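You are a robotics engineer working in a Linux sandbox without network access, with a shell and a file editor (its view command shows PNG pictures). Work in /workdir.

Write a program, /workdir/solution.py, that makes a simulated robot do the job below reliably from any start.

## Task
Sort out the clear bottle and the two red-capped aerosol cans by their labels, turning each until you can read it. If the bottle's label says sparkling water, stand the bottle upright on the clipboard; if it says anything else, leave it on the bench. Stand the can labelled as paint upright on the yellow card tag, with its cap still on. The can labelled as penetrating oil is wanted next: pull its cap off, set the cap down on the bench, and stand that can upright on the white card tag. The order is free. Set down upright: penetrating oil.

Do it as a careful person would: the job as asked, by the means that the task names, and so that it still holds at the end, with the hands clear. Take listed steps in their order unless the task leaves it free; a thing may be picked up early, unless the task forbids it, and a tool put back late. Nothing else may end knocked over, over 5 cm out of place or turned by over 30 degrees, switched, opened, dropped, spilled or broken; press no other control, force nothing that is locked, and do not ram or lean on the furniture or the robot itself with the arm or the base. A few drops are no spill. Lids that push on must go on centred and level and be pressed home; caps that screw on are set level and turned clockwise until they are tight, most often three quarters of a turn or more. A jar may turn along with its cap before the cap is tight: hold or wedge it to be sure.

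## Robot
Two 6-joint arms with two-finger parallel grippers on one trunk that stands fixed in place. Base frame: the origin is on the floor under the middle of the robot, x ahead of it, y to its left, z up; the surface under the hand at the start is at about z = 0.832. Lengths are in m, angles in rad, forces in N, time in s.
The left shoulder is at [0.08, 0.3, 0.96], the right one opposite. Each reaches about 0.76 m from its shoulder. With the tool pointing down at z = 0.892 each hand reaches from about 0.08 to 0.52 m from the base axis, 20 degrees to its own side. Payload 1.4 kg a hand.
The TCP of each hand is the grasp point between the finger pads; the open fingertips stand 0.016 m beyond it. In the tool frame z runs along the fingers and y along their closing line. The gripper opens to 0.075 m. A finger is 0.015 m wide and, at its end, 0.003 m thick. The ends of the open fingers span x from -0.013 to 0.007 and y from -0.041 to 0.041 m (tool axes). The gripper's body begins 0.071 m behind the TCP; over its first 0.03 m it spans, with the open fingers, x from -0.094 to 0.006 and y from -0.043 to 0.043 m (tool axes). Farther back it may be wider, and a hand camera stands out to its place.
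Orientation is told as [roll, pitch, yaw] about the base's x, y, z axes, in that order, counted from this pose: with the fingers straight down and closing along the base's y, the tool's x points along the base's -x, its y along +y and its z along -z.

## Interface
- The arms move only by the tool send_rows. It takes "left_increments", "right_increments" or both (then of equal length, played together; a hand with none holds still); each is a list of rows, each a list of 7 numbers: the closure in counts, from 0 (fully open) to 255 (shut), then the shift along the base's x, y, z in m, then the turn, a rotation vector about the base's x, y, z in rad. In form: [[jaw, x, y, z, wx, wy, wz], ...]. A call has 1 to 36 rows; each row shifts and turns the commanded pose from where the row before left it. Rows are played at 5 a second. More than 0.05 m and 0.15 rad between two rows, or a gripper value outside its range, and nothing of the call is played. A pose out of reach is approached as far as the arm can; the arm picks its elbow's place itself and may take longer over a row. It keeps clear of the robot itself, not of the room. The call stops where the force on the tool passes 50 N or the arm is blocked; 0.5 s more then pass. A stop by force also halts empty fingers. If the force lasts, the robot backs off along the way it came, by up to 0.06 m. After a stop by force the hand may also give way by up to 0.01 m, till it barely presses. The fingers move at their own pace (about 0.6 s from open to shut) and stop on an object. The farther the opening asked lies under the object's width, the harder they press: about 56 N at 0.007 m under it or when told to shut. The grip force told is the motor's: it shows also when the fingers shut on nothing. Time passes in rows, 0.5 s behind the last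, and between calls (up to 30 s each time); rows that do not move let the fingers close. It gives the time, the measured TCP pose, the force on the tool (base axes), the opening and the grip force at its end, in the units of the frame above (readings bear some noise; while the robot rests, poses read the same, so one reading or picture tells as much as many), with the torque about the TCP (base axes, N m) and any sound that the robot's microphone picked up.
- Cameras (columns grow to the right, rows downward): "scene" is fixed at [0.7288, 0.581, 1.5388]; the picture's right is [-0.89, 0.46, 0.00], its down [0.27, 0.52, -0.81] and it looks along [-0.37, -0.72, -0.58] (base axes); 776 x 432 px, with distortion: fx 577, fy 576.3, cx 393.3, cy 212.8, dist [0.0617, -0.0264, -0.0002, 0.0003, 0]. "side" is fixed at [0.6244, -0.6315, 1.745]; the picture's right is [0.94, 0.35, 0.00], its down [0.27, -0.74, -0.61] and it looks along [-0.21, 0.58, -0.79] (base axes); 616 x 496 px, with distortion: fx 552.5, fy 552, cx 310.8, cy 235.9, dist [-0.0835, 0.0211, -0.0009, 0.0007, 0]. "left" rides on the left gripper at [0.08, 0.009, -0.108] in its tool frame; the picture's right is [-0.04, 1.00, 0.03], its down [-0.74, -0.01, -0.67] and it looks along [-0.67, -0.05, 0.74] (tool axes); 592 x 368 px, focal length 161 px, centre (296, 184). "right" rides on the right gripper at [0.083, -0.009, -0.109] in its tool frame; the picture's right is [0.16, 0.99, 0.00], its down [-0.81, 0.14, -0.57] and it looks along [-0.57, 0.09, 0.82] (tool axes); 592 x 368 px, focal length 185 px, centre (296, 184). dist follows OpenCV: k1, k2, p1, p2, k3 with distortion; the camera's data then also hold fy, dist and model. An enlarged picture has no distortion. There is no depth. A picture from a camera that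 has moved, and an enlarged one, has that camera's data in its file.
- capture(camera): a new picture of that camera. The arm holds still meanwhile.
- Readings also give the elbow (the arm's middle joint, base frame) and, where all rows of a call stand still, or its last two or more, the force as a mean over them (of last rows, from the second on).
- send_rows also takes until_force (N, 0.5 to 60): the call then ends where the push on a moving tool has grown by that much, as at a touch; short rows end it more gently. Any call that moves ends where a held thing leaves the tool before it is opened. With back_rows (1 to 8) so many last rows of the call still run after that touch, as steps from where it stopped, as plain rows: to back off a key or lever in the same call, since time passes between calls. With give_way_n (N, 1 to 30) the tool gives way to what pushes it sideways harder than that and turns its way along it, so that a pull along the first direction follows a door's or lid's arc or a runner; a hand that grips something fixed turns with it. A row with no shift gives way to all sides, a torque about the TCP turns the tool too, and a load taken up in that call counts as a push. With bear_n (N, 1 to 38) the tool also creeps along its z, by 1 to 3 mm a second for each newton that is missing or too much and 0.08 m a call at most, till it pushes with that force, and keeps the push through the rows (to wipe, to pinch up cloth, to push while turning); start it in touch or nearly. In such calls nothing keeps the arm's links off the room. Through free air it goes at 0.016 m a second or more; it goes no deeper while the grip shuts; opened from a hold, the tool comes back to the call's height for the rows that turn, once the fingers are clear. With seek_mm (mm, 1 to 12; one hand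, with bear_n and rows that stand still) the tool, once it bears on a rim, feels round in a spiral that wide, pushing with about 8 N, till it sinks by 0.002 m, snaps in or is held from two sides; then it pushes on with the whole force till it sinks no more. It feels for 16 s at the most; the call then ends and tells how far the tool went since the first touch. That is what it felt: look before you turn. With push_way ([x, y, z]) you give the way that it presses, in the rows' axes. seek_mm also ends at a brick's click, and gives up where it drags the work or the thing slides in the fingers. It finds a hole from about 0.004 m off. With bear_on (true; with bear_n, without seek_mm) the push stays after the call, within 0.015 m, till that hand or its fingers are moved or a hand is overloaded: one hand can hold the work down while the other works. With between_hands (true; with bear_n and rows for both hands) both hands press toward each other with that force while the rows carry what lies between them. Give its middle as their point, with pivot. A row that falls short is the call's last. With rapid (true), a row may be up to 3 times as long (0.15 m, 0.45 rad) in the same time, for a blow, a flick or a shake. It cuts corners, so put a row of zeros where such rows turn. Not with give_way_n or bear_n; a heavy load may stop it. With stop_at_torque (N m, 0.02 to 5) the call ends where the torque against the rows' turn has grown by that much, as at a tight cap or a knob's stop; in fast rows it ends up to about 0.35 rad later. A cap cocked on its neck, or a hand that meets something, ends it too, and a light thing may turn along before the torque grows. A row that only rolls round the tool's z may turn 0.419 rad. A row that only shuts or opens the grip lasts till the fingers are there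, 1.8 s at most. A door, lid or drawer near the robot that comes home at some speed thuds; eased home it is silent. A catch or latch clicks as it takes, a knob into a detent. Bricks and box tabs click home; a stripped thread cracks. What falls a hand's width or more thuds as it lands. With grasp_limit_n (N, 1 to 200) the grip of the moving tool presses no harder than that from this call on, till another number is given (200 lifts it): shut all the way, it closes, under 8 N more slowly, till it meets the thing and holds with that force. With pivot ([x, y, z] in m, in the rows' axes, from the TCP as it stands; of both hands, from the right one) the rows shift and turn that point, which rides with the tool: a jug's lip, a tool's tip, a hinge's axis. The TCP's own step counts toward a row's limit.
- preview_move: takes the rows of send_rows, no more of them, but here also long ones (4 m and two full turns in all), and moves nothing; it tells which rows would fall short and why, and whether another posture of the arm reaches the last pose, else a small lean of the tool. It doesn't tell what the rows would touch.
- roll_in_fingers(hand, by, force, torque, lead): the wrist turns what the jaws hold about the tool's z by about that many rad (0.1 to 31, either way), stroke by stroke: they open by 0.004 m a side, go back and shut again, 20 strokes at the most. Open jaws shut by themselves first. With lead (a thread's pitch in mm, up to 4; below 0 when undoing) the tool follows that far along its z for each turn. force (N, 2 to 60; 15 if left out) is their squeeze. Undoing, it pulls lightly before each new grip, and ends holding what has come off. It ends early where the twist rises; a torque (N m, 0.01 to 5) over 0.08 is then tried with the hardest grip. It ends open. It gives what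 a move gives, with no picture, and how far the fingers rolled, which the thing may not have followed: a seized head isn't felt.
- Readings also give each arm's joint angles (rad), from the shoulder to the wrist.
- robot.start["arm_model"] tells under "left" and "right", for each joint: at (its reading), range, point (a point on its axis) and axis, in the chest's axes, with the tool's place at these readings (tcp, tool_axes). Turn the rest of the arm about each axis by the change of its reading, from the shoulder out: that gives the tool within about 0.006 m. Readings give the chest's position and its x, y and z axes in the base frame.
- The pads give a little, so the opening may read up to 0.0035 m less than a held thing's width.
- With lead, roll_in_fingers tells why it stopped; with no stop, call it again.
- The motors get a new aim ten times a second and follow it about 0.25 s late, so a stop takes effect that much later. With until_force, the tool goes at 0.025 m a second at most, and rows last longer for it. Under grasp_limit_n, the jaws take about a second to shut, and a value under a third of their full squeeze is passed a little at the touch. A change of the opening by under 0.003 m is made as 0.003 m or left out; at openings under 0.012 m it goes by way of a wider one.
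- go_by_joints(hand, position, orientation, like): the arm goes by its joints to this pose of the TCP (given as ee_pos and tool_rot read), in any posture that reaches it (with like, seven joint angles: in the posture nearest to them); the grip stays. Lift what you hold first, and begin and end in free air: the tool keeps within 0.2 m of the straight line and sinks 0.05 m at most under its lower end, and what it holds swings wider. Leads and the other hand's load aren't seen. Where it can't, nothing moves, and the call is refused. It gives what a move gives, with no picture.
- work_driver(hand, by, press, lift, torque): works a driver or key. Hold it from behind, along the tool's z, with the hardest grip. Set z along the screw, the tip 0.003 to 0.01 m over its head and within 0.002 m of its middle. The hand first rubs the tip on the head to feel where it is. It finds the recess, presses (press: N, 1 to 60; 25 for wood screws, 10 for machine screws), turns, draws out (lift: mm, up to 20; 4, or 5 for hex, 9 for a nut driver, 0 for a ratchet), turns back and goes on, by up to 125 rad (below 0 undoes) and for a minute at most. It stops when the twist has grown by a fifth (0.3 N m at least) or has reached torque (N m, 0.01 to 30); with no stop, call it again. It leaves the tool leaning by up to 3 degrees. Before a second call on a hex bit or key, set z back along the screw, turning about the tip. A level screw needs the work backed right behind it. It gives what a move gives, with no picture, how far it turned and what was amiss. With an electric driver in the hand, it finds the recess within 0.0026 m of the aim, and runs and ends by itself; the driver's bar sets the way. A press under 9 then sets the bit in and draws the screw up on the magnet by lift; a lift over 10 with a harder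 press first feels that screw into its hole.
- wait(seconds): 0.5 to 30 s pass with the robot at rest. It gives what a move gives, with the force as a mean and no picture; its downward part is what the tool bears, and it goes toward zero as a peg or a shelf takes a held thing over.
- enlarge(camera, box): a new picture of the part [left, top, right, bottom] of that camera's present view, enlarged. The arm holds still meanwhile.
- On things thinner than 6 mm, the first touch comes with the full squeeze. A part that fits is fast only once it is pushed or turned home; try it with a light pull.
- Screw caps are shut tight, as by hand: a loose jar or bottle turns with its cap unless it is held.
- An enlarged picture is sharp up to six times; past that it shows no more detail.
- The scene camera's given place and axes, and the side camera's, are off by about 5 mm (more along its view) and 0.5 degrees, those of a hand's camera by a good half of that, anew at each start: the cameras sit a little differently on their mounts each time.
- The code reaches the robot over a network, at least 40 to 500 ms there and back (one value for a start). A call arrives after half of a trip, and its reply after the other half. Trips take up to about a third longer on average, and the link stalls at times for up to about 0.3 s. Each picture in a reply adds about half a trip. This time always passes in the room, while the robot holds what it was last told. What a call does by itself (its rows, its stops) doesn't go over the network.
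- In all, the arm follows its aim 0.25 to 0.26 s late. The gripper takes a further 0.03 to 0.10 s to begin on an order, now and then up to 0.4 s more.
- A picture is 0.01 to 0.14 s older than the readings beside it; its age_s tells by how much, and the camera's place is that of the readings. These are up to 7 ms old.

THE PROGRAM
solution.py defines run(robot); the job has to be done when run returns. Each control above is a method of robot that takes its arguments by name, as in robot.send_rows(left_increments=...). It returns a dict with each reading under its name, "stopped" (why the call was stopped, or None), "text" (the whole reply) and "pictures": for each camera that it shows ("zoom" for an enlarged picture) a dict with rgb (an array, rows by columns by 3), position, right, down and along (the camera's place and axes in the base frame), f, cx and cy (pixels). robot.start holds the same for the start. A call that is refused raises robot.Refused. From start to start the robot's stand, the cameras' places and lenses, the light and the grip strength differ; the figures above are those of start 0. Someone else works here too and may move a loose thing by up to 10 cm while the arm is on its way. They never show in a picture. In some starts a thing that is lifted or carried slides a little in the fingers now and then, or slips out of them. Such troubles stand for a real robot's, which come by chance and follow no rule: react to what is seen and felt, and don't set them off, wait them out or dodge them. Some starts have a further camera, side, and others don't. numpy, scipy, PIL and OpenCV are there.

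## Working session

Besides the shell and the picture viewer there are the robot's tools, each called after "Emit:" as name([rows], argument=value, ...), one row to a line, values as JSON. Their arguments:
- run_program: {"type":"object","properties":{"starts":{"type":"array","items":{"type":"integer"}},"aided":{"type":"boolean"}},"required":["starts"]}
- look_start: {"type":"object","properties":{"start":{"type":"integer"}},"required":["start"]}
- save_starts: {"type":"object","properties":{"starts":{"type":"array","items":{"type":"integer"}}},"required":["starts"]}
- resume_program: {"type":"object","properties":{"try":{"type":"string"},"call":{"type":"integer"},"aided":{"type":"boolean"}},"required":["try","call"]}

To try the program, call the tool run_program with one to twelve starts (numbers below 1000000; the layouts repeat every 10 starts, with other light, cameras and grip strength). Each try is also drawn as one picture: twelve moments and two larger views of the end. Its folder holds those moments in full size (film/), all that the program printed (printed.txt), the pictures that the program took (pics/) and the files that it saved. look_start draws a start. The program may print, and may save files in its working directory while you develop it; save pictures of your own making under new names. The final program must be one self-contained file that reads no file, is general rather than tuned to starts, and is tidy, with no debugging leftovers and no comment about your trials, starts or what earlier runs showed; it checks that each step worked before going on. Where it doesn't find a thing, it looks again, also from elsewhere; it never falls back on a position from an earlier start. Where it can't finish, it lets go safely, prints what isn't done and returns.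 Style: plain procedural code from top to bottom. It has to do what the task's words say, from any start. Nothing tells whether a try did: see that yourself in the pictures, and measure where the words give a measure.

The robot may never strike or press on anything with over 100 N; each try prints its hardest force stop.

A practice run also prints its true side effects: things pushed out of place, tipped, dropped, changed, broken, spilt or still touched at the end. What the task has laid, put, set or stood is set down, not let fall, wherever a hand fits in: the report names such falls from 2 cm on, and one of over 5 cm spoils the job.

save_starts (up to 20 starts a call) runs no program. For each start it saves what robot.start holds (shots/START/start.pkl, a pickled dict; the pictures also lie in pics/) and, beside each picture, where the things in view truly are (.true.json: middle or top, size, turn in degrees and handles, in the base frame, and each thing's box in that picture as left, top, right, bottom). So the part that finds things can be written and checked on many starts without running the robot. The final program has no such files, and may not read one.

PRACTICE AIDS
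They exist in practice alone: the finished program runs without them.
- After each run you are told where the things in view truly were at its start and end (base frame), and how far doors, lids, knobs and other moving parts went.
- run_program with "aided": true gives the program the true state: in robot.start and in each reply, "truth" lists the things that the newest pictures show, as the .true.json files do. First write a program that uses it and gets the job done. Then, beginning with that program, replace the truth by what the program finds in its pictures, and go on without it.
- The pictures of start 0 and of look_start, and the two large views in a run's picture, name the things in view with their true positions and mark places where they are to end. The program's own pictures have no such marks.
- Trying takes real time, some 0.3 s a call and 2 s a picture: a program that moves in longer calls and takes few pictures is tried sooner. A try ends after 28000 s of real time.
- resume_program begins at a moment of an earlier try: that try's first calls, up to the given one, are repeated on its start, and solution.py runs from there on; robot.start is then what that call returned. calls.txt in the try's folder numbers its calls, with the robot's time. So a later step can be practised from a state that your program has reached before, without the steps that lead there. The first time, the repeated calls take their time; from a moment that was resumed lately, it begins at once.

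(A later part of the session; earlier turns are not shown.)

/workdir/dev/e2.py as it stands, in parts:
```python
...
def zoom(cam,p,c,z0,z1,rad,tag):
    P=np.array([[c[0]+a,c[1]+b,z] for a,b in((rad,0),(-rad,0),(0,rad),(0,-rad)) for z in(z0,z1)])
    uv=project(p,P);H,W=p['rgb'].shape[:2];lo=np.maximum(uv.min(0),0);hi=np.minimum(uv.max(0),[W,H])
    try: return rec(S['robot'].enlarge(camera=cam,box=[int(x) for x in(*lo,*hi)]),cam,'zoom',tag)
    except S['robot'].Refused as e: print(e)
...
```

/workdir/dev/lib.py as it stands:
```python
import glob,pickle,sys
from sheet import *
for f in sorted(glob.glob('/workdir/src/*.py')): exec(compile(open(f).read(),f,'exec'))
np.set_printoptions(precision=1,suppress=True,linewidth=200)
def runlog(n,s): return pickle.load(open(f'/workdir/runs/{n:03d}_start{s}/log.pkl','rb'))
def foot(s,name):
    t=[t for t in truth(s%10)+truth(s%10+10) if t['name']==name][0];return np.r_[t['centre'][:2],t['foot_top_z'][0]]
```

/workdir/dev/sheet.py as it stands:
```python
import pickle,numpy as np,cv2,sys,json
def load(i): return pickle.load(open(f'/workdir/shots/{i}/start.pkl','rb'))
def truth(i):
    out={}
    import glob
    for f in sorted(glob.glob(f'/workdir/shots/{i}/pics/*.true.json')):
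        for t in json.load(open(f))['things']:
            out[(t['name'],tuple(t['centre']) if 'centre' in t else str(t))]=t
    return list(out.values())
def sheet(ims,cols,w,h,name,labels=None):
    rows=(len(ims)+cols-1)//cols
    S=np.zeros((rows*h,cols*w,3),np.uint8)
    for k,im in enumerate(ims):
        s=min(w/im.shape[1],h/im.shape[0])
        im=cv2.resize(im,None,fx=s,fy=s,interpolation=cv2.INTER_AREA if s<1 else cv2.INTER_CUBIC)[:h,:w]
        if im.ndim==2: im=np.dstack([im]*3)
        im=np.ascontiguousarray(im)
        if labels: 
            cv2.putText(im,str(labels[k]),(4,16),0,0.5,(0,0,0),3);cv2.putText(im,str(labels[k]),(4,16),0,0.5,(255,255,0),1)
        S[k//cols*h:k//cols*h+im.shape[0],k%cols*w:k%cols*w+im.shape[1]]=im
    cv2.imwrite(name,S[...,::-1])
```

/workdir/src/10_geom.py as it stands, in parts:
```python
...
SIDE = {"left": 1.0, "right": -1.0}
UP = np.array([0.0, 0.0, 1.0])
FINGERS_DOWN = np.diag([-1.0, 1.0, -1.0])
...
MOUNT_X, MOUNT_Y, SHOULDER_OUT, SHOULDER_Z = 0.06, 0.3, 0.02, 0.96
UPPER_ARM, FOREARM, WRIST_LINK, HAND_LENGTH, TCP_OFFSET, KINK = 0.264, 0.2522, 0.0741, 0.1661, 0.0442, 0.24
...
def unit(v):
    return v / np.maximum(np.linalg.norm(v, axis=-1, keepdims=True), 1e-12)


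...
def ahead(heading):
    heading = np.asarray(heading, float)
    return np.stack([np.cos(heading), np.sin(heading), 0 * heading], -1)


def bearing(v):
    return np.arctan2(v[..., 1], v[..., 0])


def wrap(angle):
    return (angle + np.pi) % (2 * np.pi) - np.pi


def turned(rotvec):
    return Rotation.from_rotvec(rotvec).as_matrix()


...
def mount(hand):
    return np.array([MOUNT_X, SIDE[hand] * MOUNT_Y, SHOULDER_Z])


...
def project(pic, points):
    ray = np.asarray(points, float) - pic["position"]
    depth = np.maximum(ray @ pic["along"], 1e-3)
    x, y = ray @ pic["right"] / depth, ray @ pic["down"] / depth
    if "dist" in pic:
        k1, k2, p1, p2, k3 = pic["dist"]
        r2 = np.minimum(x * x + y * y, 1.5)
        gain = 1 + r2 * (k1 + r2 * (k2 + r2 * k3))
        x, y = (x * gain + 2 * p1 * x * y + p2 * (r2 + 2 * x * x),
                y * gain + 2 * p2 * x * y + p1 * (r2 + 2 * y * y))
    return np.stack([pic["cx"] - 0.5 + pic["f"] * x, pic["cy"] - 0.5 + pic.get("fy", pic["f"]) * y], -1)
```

View /workdir/view/a.png

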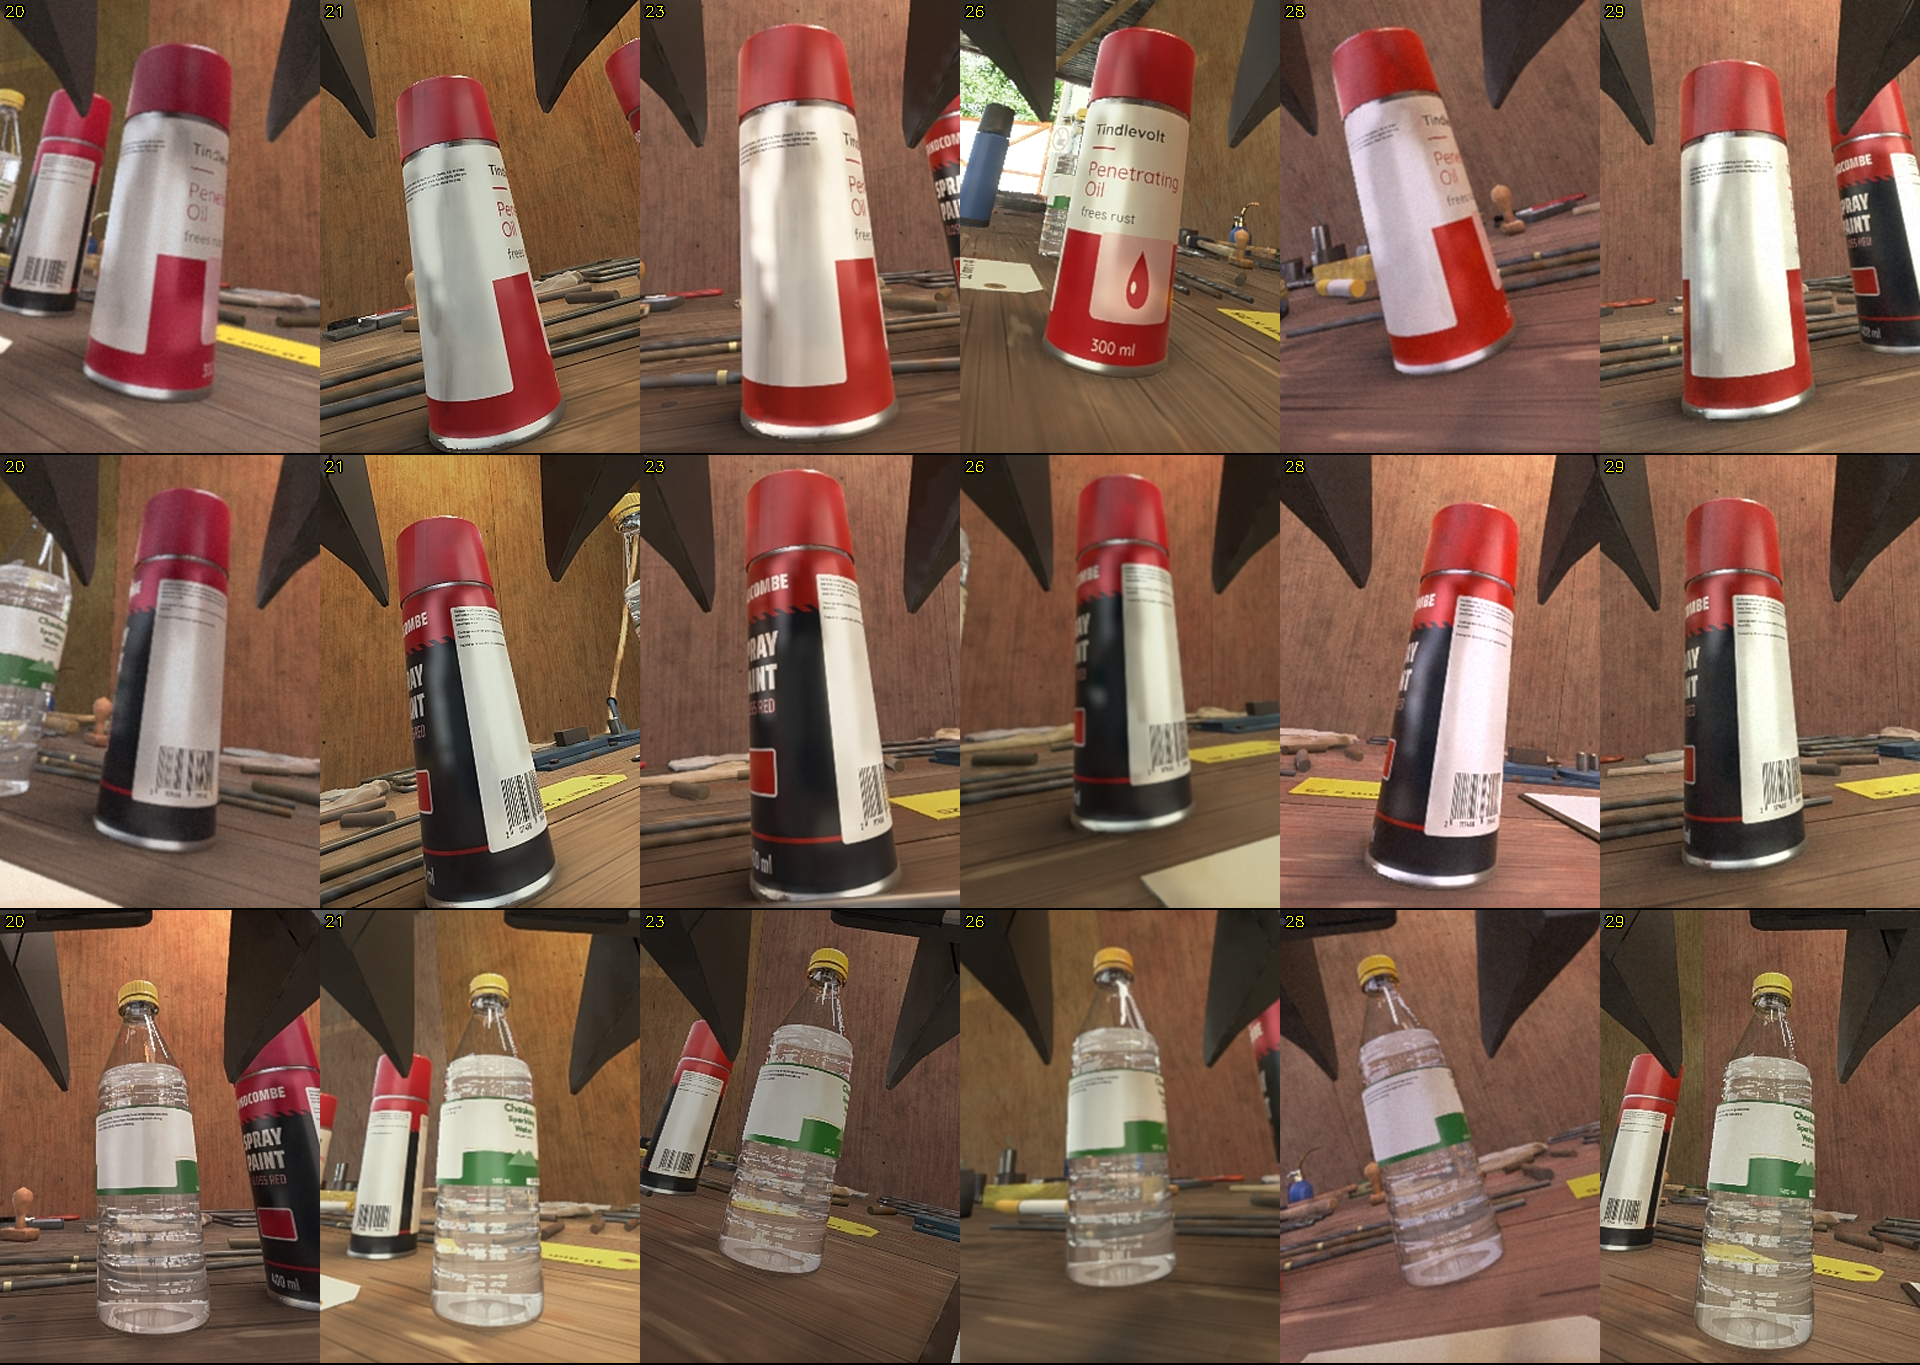

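```bash
cd /workdir; cat > src/20_fit.py <<'E'

# ---------------------------------------------------------------- fitting outlines to pictures

def can_shape(seam, height):
    """A capped aerosol can. Walls are (radius, z, radius, z); rings are (radius, z), the last being the top."""
    return {"radius": 0.033, "height": height, "colour": "red", "patch": (0.0325, seam, height),
            "walls": [(0.0328, 0.008, 0.0328, seam - 0.012), (0.0325, seam + 0.004, 0.032, height - 0.006)],
            "rings": [(0.0325, 0.0), (0.033, seam), (0.031, height)]}


SHORT_CAN, TALL_CAN = can_shape(0.130, 0.175), can_shape(0.147, 0.198)
BOTTLE = {"radius": 0.032, "height": 0.216, "colour": "yellow", "patch": (0.0155, 0.201, 0.216),
          "walls": [(0.0315, 0.012, 0.0315, 0.125), (0.0158, 0.203, 0.0158, 0.213)],
          "rings": [(0.032, 0.068), (0.032, 0.118), (0.0158, 0.200), (0.015, 0.216)]}


def sample(image, uv):
    """The image's values at pixel positions, zero outside it."""
    flat = np.asarray(uv, np.float32).reshape(-1, 2)
    padded = np.resize(flat, (-(-len(flat) // 1024), 1024, 2))
    values = cv2.remap(image, padded, None, cv2.INTER_LINEAR)
    return values.reshape(-1, *image.shape[2:])[:len(flat)].reshape(*np.shape(uv)[:-1], *image.shape[2:])


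def inside(pic, uv, border=1):
    height, width = pic["rgb"].shape[:2]
    return np.all((uv >= border) & (uv <= np.array([width, height]) - 1 - border), -1)


def ramp(x, low, high):
    return np.clip((x - low) / (high - low), 0, 1)


def colour_map(rgb, colour):
    """How surely each pixel has that colour, from 0 to 1."""
    r, g, b = np.moveaxis(rgb.astype(np.float32) + 4, -1, 0)
    if colour == "red":
        return ramp(1 - g / r, 0.5, 0.66) * ramp(1 - b / r, 0.25, 0.4) * ramp(r, 40, 70)
    if colour == "yellow":
        return ramp(1 - b / g, 0.3, 0.48) * ramp(g / r, 0.6, 0.72) * ramp(r / g, 0.7, 0.85) * ramp(g, 70, 120)
    return ramp(1 - r / b, 0.2, 0.4) * ramp(1 - g / b, 0.1, 0.22) * ramp(b, 35, 60)


def facing(pic, centre, half_width, half_height, pixel):
    """The picture redrawn upright about a point, at a given pixel size (m) there."""
    along = unit(centre - pic["position"])
    right = unit(np.cross(along, UP))
    down = np.cross(along, right)
    cols, rows = int(half_width / pixel), int(half_height / pixel)
    u, v = np.meshgrid(np.arange(-cols, cols + 1), np.arange(-rows, rows + 1))
    uv = project(pic, centre + pixel * (u[..., None] * right + v[..., None] * down))
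    shrink = np.linalg.norm(uv[rows, cols + 1] - uv[rows, cols])
    rgb = cv2.GaussianBlur(pic["rgb"].astype(np.float32), (0, 0), max(0.4 * shrink, 0.3))
    return {"rgb": cv2.remap(rgb, uv.astype(np.float32), None, cv2.INTER_LINEAR, borderMode=cv2.BORDER_REPLICATE),
            "valid": inside(pic, uv).astype(np.float32), "position": pic["position"], "right": right, "down": down,
            "along": along, "f": np.linalg.norm(centre - pic["position"]) / pixel, "cx": cols + 0.5, "cy": rows + 0.5}


def outline(shape, eye, step=0.004):
    """Points and tangents of the edges that a round thing shows to an eye, in its own frame."""
    facing_eye, far = bearing(eye), np.hypot(eye[0], eye[1])
    points, tangents = [], []
    for r0, z0, r1, z1 in shape["walls"]:
        t = np.linspace(0, 1, max(5, int((z1 - z0) / step)))[:, None]
        for side in (1, -1):
            out = ahead(facing_eye + side * np.arccos(min(r0 / far, 1)))
            low, high = r0 * out + z0 * UP, r1 * out + z1 * UP
            points.append(low + t * (high - low))
            tangents.append(unit(high - low) + 0 * t)
    for r, z in shape["rings"]:
        whole = z == shape["rings"][-1][1] and eye[2] > z
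        half = 0.96 * np.pi if whole else 0.8 * np.arccos(min(r / far, 1))
        angle = facing_eye + np.linspace(-half, half, max(7, int(1.5 * half * r / step)))
        points.append(r * ahead(angle) + z * UP)
        tangents.append(ahead(angle + np.pi / 2))
    return np.concatenate(points), np.concatenate(tangents)


def normals_in(pic, points, tangents):
    uv = project(pic, points)
    return uv, unit(project(pic, points + 0.001 * tangents) - uv) @ np.array([[0.0, 1.0], [-1.0, 0.0]])


def edge_tensor(pic):
    """The colour gradient's second moments at each pixel."""
    rgb = cv2.GaussianBlur(22 * np.sqrt(pic["rgb"].astype(np.float32) + 8), (0, 0), 1.0)
    gx, gy = cv2.Sobel(rgb, -1, 1, 0, scale=0.125), cv2.Sobel(rgb, -1, 0, 1, scale=0.125)
    tensor = np.stack([np.mean(gx * gx, -1), np.mean(gx * gy, -1), np.mean(gy * gy, -1)], -1)
    return tensor * pic["valid"][..., None]


def edge_strength(tensor, normal):
    """How clearly an edge runs square to the normal, from 0 to 1."""
    nx, ny = normal[..., 0], normal[..., 1]
    across = tensor[..., 0] * nx * nx + 2 * tensor[..., 1] * nx * ny + tensor[..., 2] * ny * ny
    lengthwise = tensor[..., 0] + tensor[..., 2] - across
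    slope = np.sqrt(np.maximum(across - 3 * lengthwise, 0))
    return slope / (slope + 5)


def snap(pic, tensor, curve, guess, leeway, reach=5.0):
    """Adjusts the parameters of curve until it lies on the picture's edges. Gives them and the edges' support."""
    guess, leeway = np.array(guess, float), np.asarray(leeway, float)
    offsets = np.arange(-2.5 * reach, 2.5 * reach + 0.1, 0.5)
    for spreads in (np.geomspace(reach, 1.5, 8), np.geomspace(2.0, 1.0, 6)):
        uv, normal = normals_in(pic, *curve(guess))
        slopes = np.stack([np.sum((project(pic, curve(guess + 0.01 * nudge)[0]) - uv) * normal, -1) / 0.01
                           for nudge in np.diag(leeway)], -1)
        edges = edge_strength(sample(tensor, uv[:, None] + offsets[:, None] * normal[:, None]), normal[:, None])
        peaks = edges * ((edges >= np.roll(edges, 1, 1)) & (edges >= np.roll(edges, -1, 1)))
        change = np.zeros(len(guess))
        for spread in spreads:
            near = np.exp(-0.5 * ((offsets - (slopes @ change)[:, None]) / spread) ** 2)
            pull = peaks ** 3 * near
            total = pull.sum(1) + 1e-9
            weight = total / (total + 0.06) / spread ** 2
            change = np.linalg.solve(slopes.T * weight @ slopes + 4 * np.eye(len(guess)),
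                                     slopes.T @ (weight * (pull @ offsets) / total) - 4 * guess / leeway)
        guess += change * leeway
    return guess, np.max(peaks * near, 1)


def patch_points(shape, eye):
    """Points on a thing's coloured part, and points just around that part as the eye sees it."""
    r, low, high = shape["patch"]
    front = bearing(eye)[..., None]
    on = [r * ahead(front + np.linspace(-0.9, 0.9, 5)) + (low + t * (high - low)) * UP for t in (0.2, 0.5, 0.8)]
    around = [(r + 0.008) * ahead(front + np.array([-np.pi / 2, np.pi / 2])) + z * UP
              for z in np.linspace(low, high, 4)]
    behind = np.where(eye[..., 2:] > high, front + np.pi, front)
    around.append(r * ahead(behind + np.linspace(-0.9, 0.9, 6)) + (high + 0.011) * UP)
    return np.concatenate(on, -2), np.concatenate(around, -2)


def fit_round(pic, shape, foot, shift, depth, lean, axis=UP):
    """Finds a round thing within shift (across the view), depth (along it) and lean (rad) of where it's expected."""
    half = shape["height"] / 2
    centre = foot + half * axis
    view = facing(pic, centre, 1.3 * shape["radius"] + shift + 0.02, 1.4 * half + shift + 0.025, 0.0005)
    tensor = edge_tensor(view)
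    frame = turned(np.cross(UP, axis))
    ways = np.stack([view["right"], view["down"], view["along"]])
    hinges = np.stack([np.cross(UP, view["right"]), view["right"]])

    def placed(q):
        rot = turned(q[3:] @ hinges) @ frame
        return centre + q[:3] @ ways - half * rot[:, 2], rot

    def curve(q):
        base, rot = placed(q)
        return base + points @ rot.T, tangents @ rot.T

    def colour_pixels(q):
        base, rot = placed(q)
        return [project(view, base + part @ rot.T) for part in patch_points(shape, (pic["position"] - base) @ rot)]

    points, tangents = outline(shape, (pic["position"] - foot) @ frame)
    colour = cv2.GaussianBlur(colour_map(view["rgb"], shape["colour"]) * view["valid"], (0, 0), 1.5)
    span = int(shift / 0.002) + 1
    layers = [cv2.dilate(edge_strength(tensor, ahead(k * np.pi / 16).astype(np.float32)), np.ones((5, 5)))
              for k in range(16)] + [colour]
    layers = np.stack([cv2.GaussianBlur(layer, (0, 0), 1.5)[::4, ::4] for layer in layers])
    windows = np.lib.stride_tricks.sliding_window_view(np.pad(layers, ((0, 0), (span, span), (span, span))),
                                                       (2 * span + 1, 2 * span + 1), (1, 2))

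    def mean_when_shifted(layer, uv):
        u, v = np.clip(np.rint(uv / 4).astype(int), 0, np.array(layers.shape[:0:-1]) - 1).T
        return windows[layer, v, u].mean(0)

    tries = []
    depth_step = 0.025 * np.linalg.norm(centre - pic["position"])
    for away in depth_step * np.arange(-int(depth / depth_step), int(depth / depth_step) + 1):
        for tilt in 0.03 * np.arange(-int(lean / 0.03), int(lean / 0.03) + 1):
            q = np.array([0, 0, away, tilt, 0])
            uv, normal = normals_in(view, *curve(q))
            on, around = colour_pixels(q)
            score = (mean_when_shifted(np.rint(bearing(normal) * 16 / np.pi).astype(int) % 16, uv)
                     + 0.15 * (mean_when_shifted(16, on) - mean_when_shifted(16, around)))
            row, col = np.unravel_index(np.argmax(score), score.shape)
            q[:2] = 0.002 * (np.array([col, row]) - span) * (1 + 0.025 * away / depth_step)
            tries.append((score.max(), q))
    best = None
    for _, q in sorted(tries, key=lambda item: -item[0])[:5]:
        for reach in (4.0, 2.0):
            base, rot = placed(q)
            points, tangents = outline(shape, (pic["position"] - base) @ rot)
            q, support = snap(view, tensor, curve, q, [shift, shift, depth, lean, lean], reach)
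        base, rot = placed(q)
        seen = sample(view["valid"], project(view, curve(q)[0]))
        on, around = [sample(colour, uv).mean() for uv in colour_pixels(q)]
        fit = {"foot": base, "axis": rot[:, 2], "colour": on, "seen": seen.mean(),
               "score": support.sum() / max(seen.sum(), 0.6 * len(seen)) + 0.1 * (on - around)}
        if best is None or fit["score"] > best["score"]:
            best = fit
    return best

E
cd dev; cat >> lib.py <<'E'
SH={'penetrating oil can':SHORT_CAN,'spray can':TALL_CAN,'water bottle':BOTTLE}
def tpose(r,h): return np.array(r[h+'_ee_pos']),Rotation.from_euler('xyz',r[h+'_tool_rot']).as_matrix()@FINGERS_DOWN
def drawfit(pic,shape,f,px=0.0006,hw=0.06):
    v=facing(pic,f['foot']+f['axis']*shape['height']/2,hw,0.14,px);im=np.clip(v['rgb'],0,255).astype(np.uint8).copy()
    R=turned(np.cross(UP,f['axis']));P,_=outline(shape,(pic['position']-f['foot'])@R)
    for u in project(v,f['foot']+P@R.T): cv2.circle(im,tuple(np.int32(u*16)),14,(0,255,0),-1,cv2.LINE_AA,4)
    return im
E
cat > t2.py <<'E'
from lib import *
import time
ims=[];lb=[];FITS=[]
for name in SH:
  for s in (20,21,23,26,28,29):
    L,MV=runlog(4,s);F=foot(s,name);line=''
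    for l in L:
        if l['tag'] in('pre '+name,'near '+name):
            t=time.time();f=fit_round(l['pic'],SH[name],F,0.035,0.025,0.1);t=time.time()-t
            p,R=tpose(l['state'],l['cam']);w=ahead(bearing(R[:,2]));B=np.stack([w,np.cross(UP,w),UP])
            g=f['foot']+0.11*f['axis'];g=p+turned(np.cross(f['axis'],UP))@(g-p)
            line+=' | %.2f %.1f %s %s'%(f['score'],f['colour'],B@(g-F-0.11*UP)*1e3,np.degrees(B@f['axis'])[:2])
            if l['zoom']: ims.append(drawfit(l['pic'],SH[name],f));lb.append(s);FITS.append((name,l['pic'],f))
            cam=l['cam']
    print(s,name[:3],cam[0],line)
print(t)
pickle.dump(FITS,open('fits.pkl','wb'))
sheet(ims,9,205,470,'../view/a.png',lb)
E
python3 t2.py
```

```text
20 pen r  | 0.48 0.7 [ 6.  -1.2  2.1] [0.8 1.4] | 0.60 0.7 [ 7.1 -1.4  0.3] [-0.4  1.2] | 0.48 0.6 [ 7.  -2.5  3.6] [2.2 1.4]
21 pen l  | 0.60 0.5 [ 14.    3.1 -14.5] [3.5 1.4] | 0.65 0.4 [ 14.6   2.9 -15. ] [3.  1.3] | 0.62 0.6 [ 15.2   0.7 -13.1] [4.1 0.9]
23 pen l  | 0.59 0.5 [-2.2 -0.8  8. ] [-0.1  4.1] | 0.65 0.5 [-1.9 -0.8  7. ] [-1.2  4.1] | 0.61 0.6 [-1.7 -1.1  7.6] [-0.7  4. ]
26 pen r  | 0.52 0.7 [9.1 5.2 8.1] [0.2 0.2] | 0.53 0.7 [6.8 5.4 2.8] [-3.   0.7] | 0.53 0.7 [6.9 6.  4. ] [-3.5  1.1]
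28 pen l  | 0.56 0.6 [5.3 5.2 5.7] [-0.4  7.5] | 0.65 0.7 [6.1 5.2 3.8] [-1.5  7.3] | 0.57 0.6 [6.2 4.5 5.3] [-1.   7.2]
29 pen l  | 0.50 0.4 [ 8.6  6.3 -4.4] [2.1 0.4] | 0.57 0.4 [ 8.3  5.8 -6.4] [ 0.7 -0.2] | 0.51 0.6 [11.2  4.3 -4.4] [ 0.7 -0.5]
20 spr r  | 0.50 0.8 [15.5 -3.4  2.3] [-0.6  0.8] | 0.55 0.8 [12.  -2.7  5.9] [1. 1.] | 0.43 0.7 [12.7 -6.   5.9] [1.1 1.1]
21 spr l  | 0.58 0.7 [ 13.8   8.5 -16.6] [1.7 1.5] | 0.64 0.5 [ 13.8   8.6 -16.4] [1.7 1.5] | 0.62 0.8 [ 12.6   8.  -15.1] [2.2 1.6]
23 spr l  | 0.57 0.7 [ 1.6 -1.4  9.1] [-1.1  5. ] | 0.60 0.6 [ 1.2 -1.4  8.4] [-1.6  4.9] | 0.60 0.7 [ 0.4 -1.4  8. ] [-1.6  4.8]
26 spr l  | 0.52 1.0 [ 9.9 -0.7 12.7] [0.6 3.3] | 0.56 0.7 [ 9.  -0.3  4.6] [-2.1  3.3] | 0.57 0.9 [ 9.4 -1.6 11.4] [0.  3.2]
28 spr r  | 0.59 0.8 [18.2 -0.6  1.6] [ 2.6 -1.6] | 0.66 0.8 [17.7 -0.5  1.1] [ 2.3 -1.7] | 0.62 0.9 [17.  -1.1  1.4] [ 2.3 -1.7]
29 spr l  | 0.59 0.7 [10.   5.6 -0.7] [ 1.8 -0.5] | 0.60 0.5 [ 9.3  5.8 -1.3] [ 1.4 -0.4] | 0.57 0.7 [ 8.7  4.2 -1.2] [ 1.6 -0.4]
20 wat l  | 0.42 0.9 [  1.1   2.7 -15.2] [ 0.1 -1.4] | 0.45 0.8 [ -3.4   2.8 -19. ] [-0.7 -1.4] | 0.39 0.8 [ -4.8   2.8 -22.9] [-2.3 -1.4]
21 wat r  | 0.39 0.8 [ 1.3 -1.1 -7.4] [0.9 4.7] | 0.41 0.8 [  0.5  -0.9 -13.4] [-0.9  4.7] | 0.32 0.7 [ 4.4 -0.8 -8.1] [-0.2  4.7]
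23 wat r  | 0.42 0.9 [1.6 5.1 5.5] [-2.8 -0.8] | 0.47 0.8 [2.  5.5 5.1] [-3.1 -0.8] | 0.39 0.4 [4.3 3.5 7.7] [ 0.1 -0.4]
26 wat l  | 0.37 0.9 [-4.5  2.2  7.1] [0.2 3. ] | 0.36 0.8 [-3.2  1.8  7.1] [-0.2  3.1] | 0.33 0.7 [-1.7  1.   5.5] [-0.7  3.1]
28 wat l  | 0.37 0.9 [-6.6  4.5  1.6] [2.2 6.9] | 0.43 0.9 [-5.3  4.9 -5.7] [-1.6  7.1] | 0.33 0.7 [-3.5  4.1 -5.6] [-1.6  7.2]
29 wat r  | 0.44 0.9 [ -3.9  -4.9 -17.7] [-0.7 -1.7] | 0.49 0.8 [ -3.4  -4.9 -17.3] [-0.4 -1.8] | 0.46 0.9 [  3.8  -5.5 -12.2] [ 0.  -1.7]
0.11875343322753906
```

View /workdir/view/a.png

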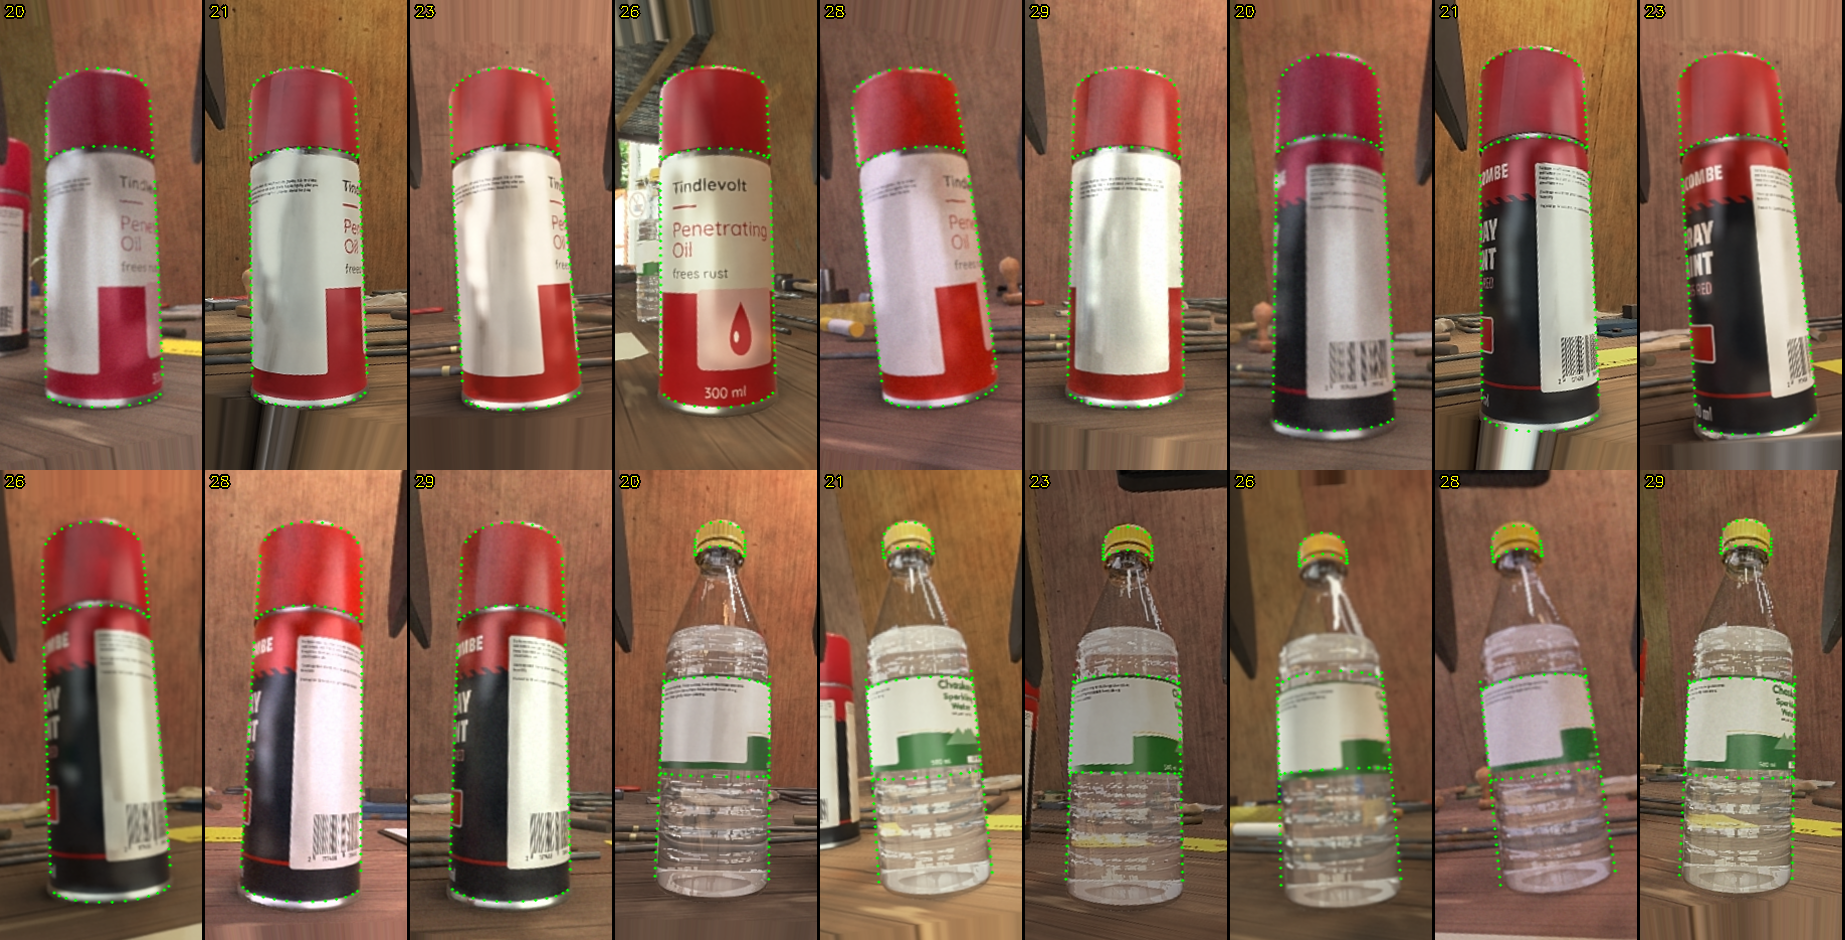

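```bash
cd /workdir/dev; cat > t3.py <<'E'
from lib import *
FITS=pickle.load(open('fits.pkl','rb'))
def zpic(f):
    p=json.load(open(f[:-3]+'json'));p={k:(np.array(v) if isinstance(v,list) else v) for k,v in p.items()};p['rgb']=cv2.imread(f)[...,::-1].copy();return p
FX=[]
for s in (0,4,8,14,18):
    fs=sorted(glob.glob(f'../runs/002_start{s}/pics/*zoom.png'))
    for k,name in enumerate(['water bottle','spray can','penetrating oil can']*2):
        p=zpic(fs[k]);f=fit_round(p,SH[name],foot(s,name),0.03,0.001,0.002);FX.append((name,p,f))
ims=[]
for name in SH:
  for D in (FITS,FX):
    A=[];B=[]
    for n,p,f in D:
        if n!=name: continue
        R=turned(np.cross(UP,f['axis']));eye=(p['position']-f['foot'])@R;a=bearing(eye);far=np.hypot(*eye[:2])
        z=np.arange(0.225,-0.01,-0.00025)[:,None,None];r=np.arange(0.010,0.040,0.00025)[None,:,None]
        for s in(1,-1):
            P=r*ahead(a+s*np.arccos(r[...,0]/far))+z*UP;A.append(sample(p['rgb'],project(p,f['foot']+P@R.T)).astype(float))
        rr=np.where(z>0.17,0.0155,0.032) if name=='water bottle' else 0.0325
        P=rr*ahead(a+np.linspace(-.5,.5,120))[None]+z*UP;B.append(sample(p['rgb'],project(p,f['foot']+P@R.T)).astype(float))
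    E=np.mean([np.linalg.norm(np.gradient(a,axis=1),axis=2) for a in A],0);zz=z.ravel();rv=r.ravel()
    print(name,D is FX,[(int(z0*1e3),round(float(rv[np.argmax(E[(zz>z0)&(zz<z0+.01)].mean(0)*(rv>(0.028 if name!='water bottle' or z0<0.14 else 0)))]*1e3),1)) for z0 in np.arange(0.005,SH[name]['height']-0.005,0.02)])
    im=np.hstack([np.mean(B,0),np.mean(A,0),np.zeros((len(z),40,3))]).astype(np.uint8)
    for k in range(0,225,5):
        y=int((225-k)*4);cv2.line(im,(112,y),(128 if k%10==0 else 120,y),(0,255,255),1)
        if k%10==0: cv2.putText(im,str(k),(242,y+4),0,0.4,(255,255,255),1)
    ims.append(im)
cv2.imwrite('../view/a.png',np.hstack(ims)[...,::-1])
pickle.dump(FX,open('fx.pkl','wb'))
print([round(f['score'],2).item() for n,p,f in FX])
E
python3 t3.py
```

```text
penetrating oil can False [(5, 32.8), (25, 32.8), (45, 32.8), (65, 32.8), (85, 33.0), (105, 32.8), (125, 32.5), (145, 32.8), (165, 32.8)]
penetrating oil can True [(5, 32.0), (25, 32.3), (45, 32.3), (65, 32.3), (85, 32.3), (105, 32.3), (125, 32.5), (145, 32.3), (165, 32.0)]
spray can False [(5, 32.8), (25, 33.0), (45, 33.0), (65, 33.0), (85, 32.8), (105, 32.8), (125, 33.0), (145, 33.0), (165, 32.3), (185, 32.3)]
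spray can True [(5, 31.5), (25, 32.3), (45, 32.3), (65, 32.3), (85, 32.3), (105, 32.0), (125, 32.3), (145, 32.5), (165, 32.3), (185, 32.0)]
water bottle False [(5, 28.8), (25, 30.3), (45, 30.5), (65, 31.8), (85, 32.0), (105, 31.8), (125, 30.0), (145, 26.5), (165, 10.8), (185, 11.0), (205, 15.3)]
water bottle True [(5, 30.3), (25, 30.0), (45, 31.0), (65, 32.0), (85, 32.0), (105, 32.3), (125, 30.5), (145, 27.5), (165, 20.3), (185, 14.5), (205, 15.8)]
[0.45, 0.44, 0.35, 0.35, 0.53, 0.53, 0.55, 0.41, 0.41, 0.44, 0.35, 0.38, 0.46, 0.48, 0.45, 0.46, 0.46, 0.48, 0.4, 0.41, 0.43, 0.58, 0.37, 0.46, 0.43, 0.38, 0.59, 0.44, 0.33, 0.43]
```

View /workdir/view/a.png

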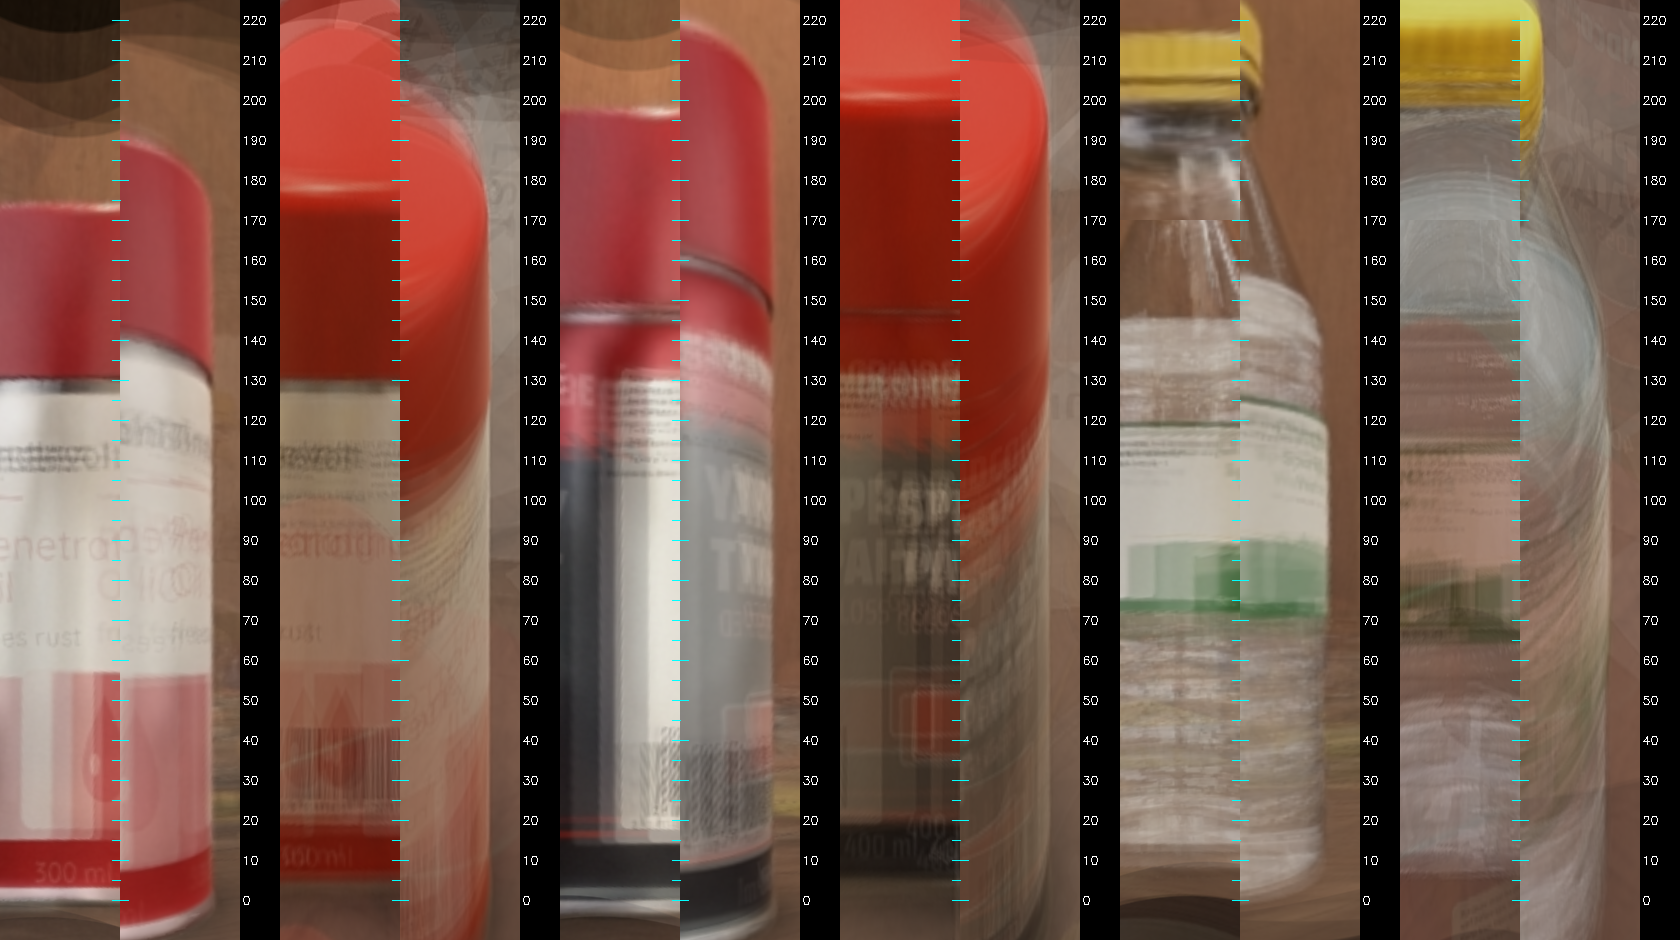

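```bash
cd /workdir; python3 - <<'E'
import re
s=open('src/20_fit.py').read()
a=s.index('def can_shape');b=s.index('def sample')
s=s[:a]+'''def can_shape(seam, height):
    """A capped aerosol can. Walls are (radius, z, radius, z); rings are (radius, z), the last being the top."""
    return {"radius": 0.033, "height": height, "colour": "red", "patch": (0.0323, seam, height),
            "walls": [(0.0323, 0.008, 0.0323, seam - 0.012), (0.0324, seam + 0.004, 0.032, height - 0.006)],
            "rings": [(0.0323, 0.005), (0.0325, seam), (0.0315, height - 0.002)]}


SHORT_CAN, TALL_CAN = can_shape(0.130, 0.175), can_shape(0.147, 0.198)
BOTTLE = {"radius": 0.032, "height": 0.216, "colour": "yellow", "patch": (0.0155, 0.200, 0.216),
          "walls": [(0.031, 0.014, 0.031, 0.060), (0.032, 0.066, 0.032, 0.111), (0.0157, 0.203, 0.0157, 0.213)],
          "rings": [(0.028, 0.002), (0.032, 0.0645), (0.032, 0.113), (0.0157, 0.199), (0.015, 0.2155)]}


'''+s[b:]
open('src/20_fit.py','w').write(s)
E
cd dev; python3 t2.py; cat >> lib.py <<'E'
def joints(hand,pos,rot):
    along = rot[..., 2]
    wrist = pos - TCP_OFFSET * rot[..., 0] - HAND_LENGTH * along
    az=bearing(wrist - mount(hand));out = ahead(az)
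    across = np.cross(UP, out)
    sideways = np.sum(along * across, -1)
    link = unit(along - sideways[..., None] * across)
    knuckle = wrist - WRIST_LINK * link
    shoulder = mount(hand) + SHOULDER_OUT * out
    far, high = np.sum((knuckle - shoulder) * out, -1), knuckle[..., 2] - SHOULDER_Z
    span = np.hypot(far, high)
    bend = np.arccos(np.clip((span ** 2 - UPPER_ARM ** 2 - FOREARM ** 2) / (2 * UPPER_ARM * FOREARM), -1, 1))
    lean = np.arctan2(far, high) - np.arctan2(FOREARM * np.sin(bend), UPPER_ARM + FOREARM * np.cos(bend))
    nod = wrap(np.arctan2(np.sum(link * out, -1), link[..., 2]) - lean - bend - KINK)
    crown = np.cross(link, across)
    roll = np.arctan2(np.sum(crown * rot[..., 1], -1),-np.sum(crown * rot[..., 0], -1))
    return np.array([az,lean,bend+KINK,nod,np.arcsin(sideways),roll])
E
python3 -c "
from lib import *
for s in (20,21,23,26,28,29):
  L,MV=runlog(4,s)
  for h in SIDE:
    Q=np.array([joints(h,p,R) for hh,p,R,r in MV if hh==h]);M=np.array([joints(h,*tpose(r,h)) for hh,p,R,r in MV if hh==h])
    d=np.diff(Q,axis=0);e=(M-Q)[1:]*1e3;o=[]
    for j in range(6):
        k=abs(d[:,j])>0.03;A=np.c_[np.sign(d[k,j]),np.ones(k.sum())];x=np.linalg.lstsq(A,e[k,j])[0];o.append('%5.1f%+5.1f~%3.1f'%(*x,np.std(e[k,j]-A@x)))
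    print(s,h[0],' |'.join(o))
print(joints(MV[-3][0],*tpose(MV[-3][3],MV[-3][0])).round(3).tolist(),MV[-3][3][MV[-3][0]+'_joint angles'])
"
```

```text
20 pen r  | 0.47 0.7 [ 2.1 -1.4 -4.9] [-0.6  1.2] | 0.61 0.7 [ 5.4 -1.5  1.4] [0.9 1.3] | 0.50 0.6 [ 5.1 -2.4  2.9] [2.2 1.4]
21 pen l  | 0.66 0.5 [ 11.5   3.2 -15.4] [3.3 1.3] | 0.69 0.4 [ 12.3   3.1 -15.5] [3.4 1.3] | 0.68 0.5 [ 12.3   1.2 -14.5] [3.5 1.3]
23 pen l  | 0.62 0.5 [-4.9 -0.5  6.6] [-0.8  4.3] | 0.71 0.4 [-5.  -0.5  5.6] [-1.5  4.3] | 0.65 0.6 [-4.3 -0.7  6.4] [-1.1  4.3]
26 pen r  | 0.51 0.6 [0.7 5.4 2.8] [-1.6  0.8] | 0.61 0.6 [1.3 5.3 2.5] [-1.6  0.8] | 0.52 0.7 [2.3 6.1 3.8] [-1.4  1. ]
28 pen l  | 0.55 0.6 [2.7 5.3 5. ] [-0.5  7.5] | 0.67 0.7 [3.  5.3 3.3] [-1.4  7.4] | 0.59 0.6 [3.9 4.7 4.5] [-1.2  7.3]
29 pen l  | 0.53 0.5 [ 5.9  6.4 -6.2] [1.4 0.3] | 0.61 0.4 [ 5.5  6.1 -7.3] [ 0.8 -0.1] | 0.57 0.5 [ 5.8  4.9 -6.9] [ 1. -0.]
20 spr r  | 0.47 0.8 [16.3 -3.3 18. ] [3.8 1.1] | 0.53 0.7 [ 7.1 -2.1 -1.5] [-1.1  1.3] | 0.48 0.7 [14.1 -6.2 15.7] [2.5 1.1]
21 spr l  | 0.63 0.8 [ 10.4   8.5 -13.4] [3.6 1.4] | 0.66 0.5 [ 10.3   8.6 -14.1] [3.2 1.4] | 0.59 0.8 [  9.1   8.  -17.2] [2.  1.5]
23 spr l  | 0.58 0.7 [-3.5 -1.3  6.1] [-1.   4.9] | 0.59 0.6 [-3.6 -1.1  5.7] [-1.2  5.1] | 0.58 0.7 [-2.9 -1.2  6.3] [-1.   4.8]
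26 spr l  | 0.46 0.9 [ 3.4 -0.2  1.7] [-1.8  3.3] | 0.52 0.7 [ 6.4 -0.2  3.9] [-2.1  3.3] | 0.50 0.9 [ 4.7 -1.2  7.9] [0.1 3.1]
28 spr r  | 0.59 0.8 [12.4 -0.9 -1.2] [ 2.7 -1.6] | 0.67 0.8 [12.  -0.7 -1.8] [ 2.4 -1.6] | 0.63 0.8 [12.3 -1.4 -1.8] [ 2.3 -1.7]
29 spr l  | 0.56 0.7 [ 3.8  6.3 -4.3] [ 1.4 -0.1] | 0.58 0.5 [ 3.8  6.1 -4.7] [ 1.3 -0.4] | 0.56 0.7 [ 3.8  4.7 -4.8] [ 1.3 -0.2]
20 wat l  | 0.48 0.9 [  3.6   2.1 -10.6] [ 1.  -1.5] | 0.51 0.7 [  2.6   2.4 -11.4] [ 0.3 -1.3] | 0.40 0.8 [  0.9   2.7 -10.8] [-0.2 -1. ]
21 wat r  | 0.36 0.8 [ 7.8 -0.8 -5.7] [-0.6  4.7] | 0.37 0.7 [ 7.6 -0.9 -5.4] [-0.4  4.6] | 0.47 0.7 [ 4.8 -1.  -3.6] [1.1 4.8]
23 wat r  | 0.48 0.9 [ 4.5  5.5 10.3] [-2.1 -0.9] | 0.52 0.8 [ 0.8  5.3 11.1] [-1.  -0.7] | 0.42 0.5 [ 5.   3.9 15.2] [ 2.4 -0.2]
26 wat l  | 0.37 0.9 [3.1 2.1 4.5] [-3.2  3.3] | 0.39 0.8 [3.3 2.  4.6] [-3.1  3.2] | 0.34 0.7 [1.4 0.4 6.6] [-1.8  3.4]
28 wat l  | 0.37 0.8 [4.3 5.  2.2] [-1.3  7.2] | 0.50 0.9 [4.2 5.  2. ] [-1.5  7. ] | 0.36 0.7 [5.  3.6 2.4] [-1.6  7. ]
29 wat r  | 0.44 0.8 [  3.8  -4.5 -10.5] [-0.5 -1.8] | 0.51 0.8 [ 5.3 -4.2 -9.7] [ 0.1 -1.8] | 0.56 0.9 [ 1.3 -5.6 -7.7] [ 1.4 -1.6]
0.12638163566589355
20 l  -5.5 -2.1~5.4 | -3.8 -5.2~4.5 | -4.8 +6.7~6.6 | -5.9 -4.9~8.3 | -0.7 +1.6~5.5 | -2.1 +0.6~3.9
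20 r  -5.7 -3.4~3.5 | -2.0 -0.8~7.2 | -9.4 +4.2~8.9 | -7.1 -4.2~7.1 | -5.0 +1.4~6.9 |  1.4 +2.5~5.2
21 l  -9.7-16.4~0.0 | -2.3 -2.8~7.0 | -9.5 +7.9~4.5 |-12.1 -6.4~6.3 |  0.5+10.2~7.4 | -0.7 -7.1~8.4
21 r -31.5+20.0~9.1 | -2.6 -1.2~2.2 | -9.0 +2.2~3.5 | -8.7 -4.9~6.8 | -4.5 -9.5~17.5 | -5.1+10.9~20.4
23 l  -9.5 +2.0~10.1 | -6.4 -0.4~5.7 | -8.4 +1.8~7.9 | -9.4 +2.6~7.5 |  0.8 -4.1~10.9 |  6.5 +5.3~8.7
23 r  -7.8 -2.1~5.5 | -5.2 -2.6~4.0 | -7.1 +3.6~5.8 |-10.4 -0.7~8.2 |  0.9 -0.8~4.6 |  4.0 +2.1~3.5
26 l  -7.6 +0.5~7.0 | -4.4 -3.9~6.0 | -7.2 +5.4~4.4 | -8.5 -3.9~4.0 | -7.4 -5.8~7.1 | -4.3 +1.5~6.6
26 r  -4.6 +1.2~2.3 | -7.6 -5.5~5.9 | -6.4 +0.9~3.1 | -5.9 +0.8~10.1 | -5.5 -4.9~4.9 | -5.5 -0.8~2.7
28 l  -1.9 +0.0~9.0 | -6.9 -2.4~5.3 | -6.9 +5.1~5.6 | -5.2 -2.4~7.6 | -3.8 -2.8~6.1 | -3.5 +1.9~6.7
28 r -10.5 +9.7~12.0 | -9.1 -3.1~5.5 | -6.3 +1.6~4.4 | -6.7 -3.4~4.5 | -8.6 -3.4~10.9 | -6.4 +4.0~12.7
29 l  -3.1 -5.3~6.3 | -5.4 -3.6~4.1 | -7.5 +4.9~4.3 | -9.3 -0.1~4.2 | -7.4 +6.0~4.9 | -8.2 -7.9~4.3
29 r   6.3 -7.9~3.2 | -6.3 -2.9~4.1 | -4.6 +2.6~7.4 | -6.5 +2.6~7.9 |  1.1 +0.8~2.7 |  5.0 +1.3~1.6
[0.545, -0.041, 2.663, -0.779, 0.003, 0.002] [0.545, -0.042, 0.0, 2.665, -0.78, 1.567, 0.002]
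```

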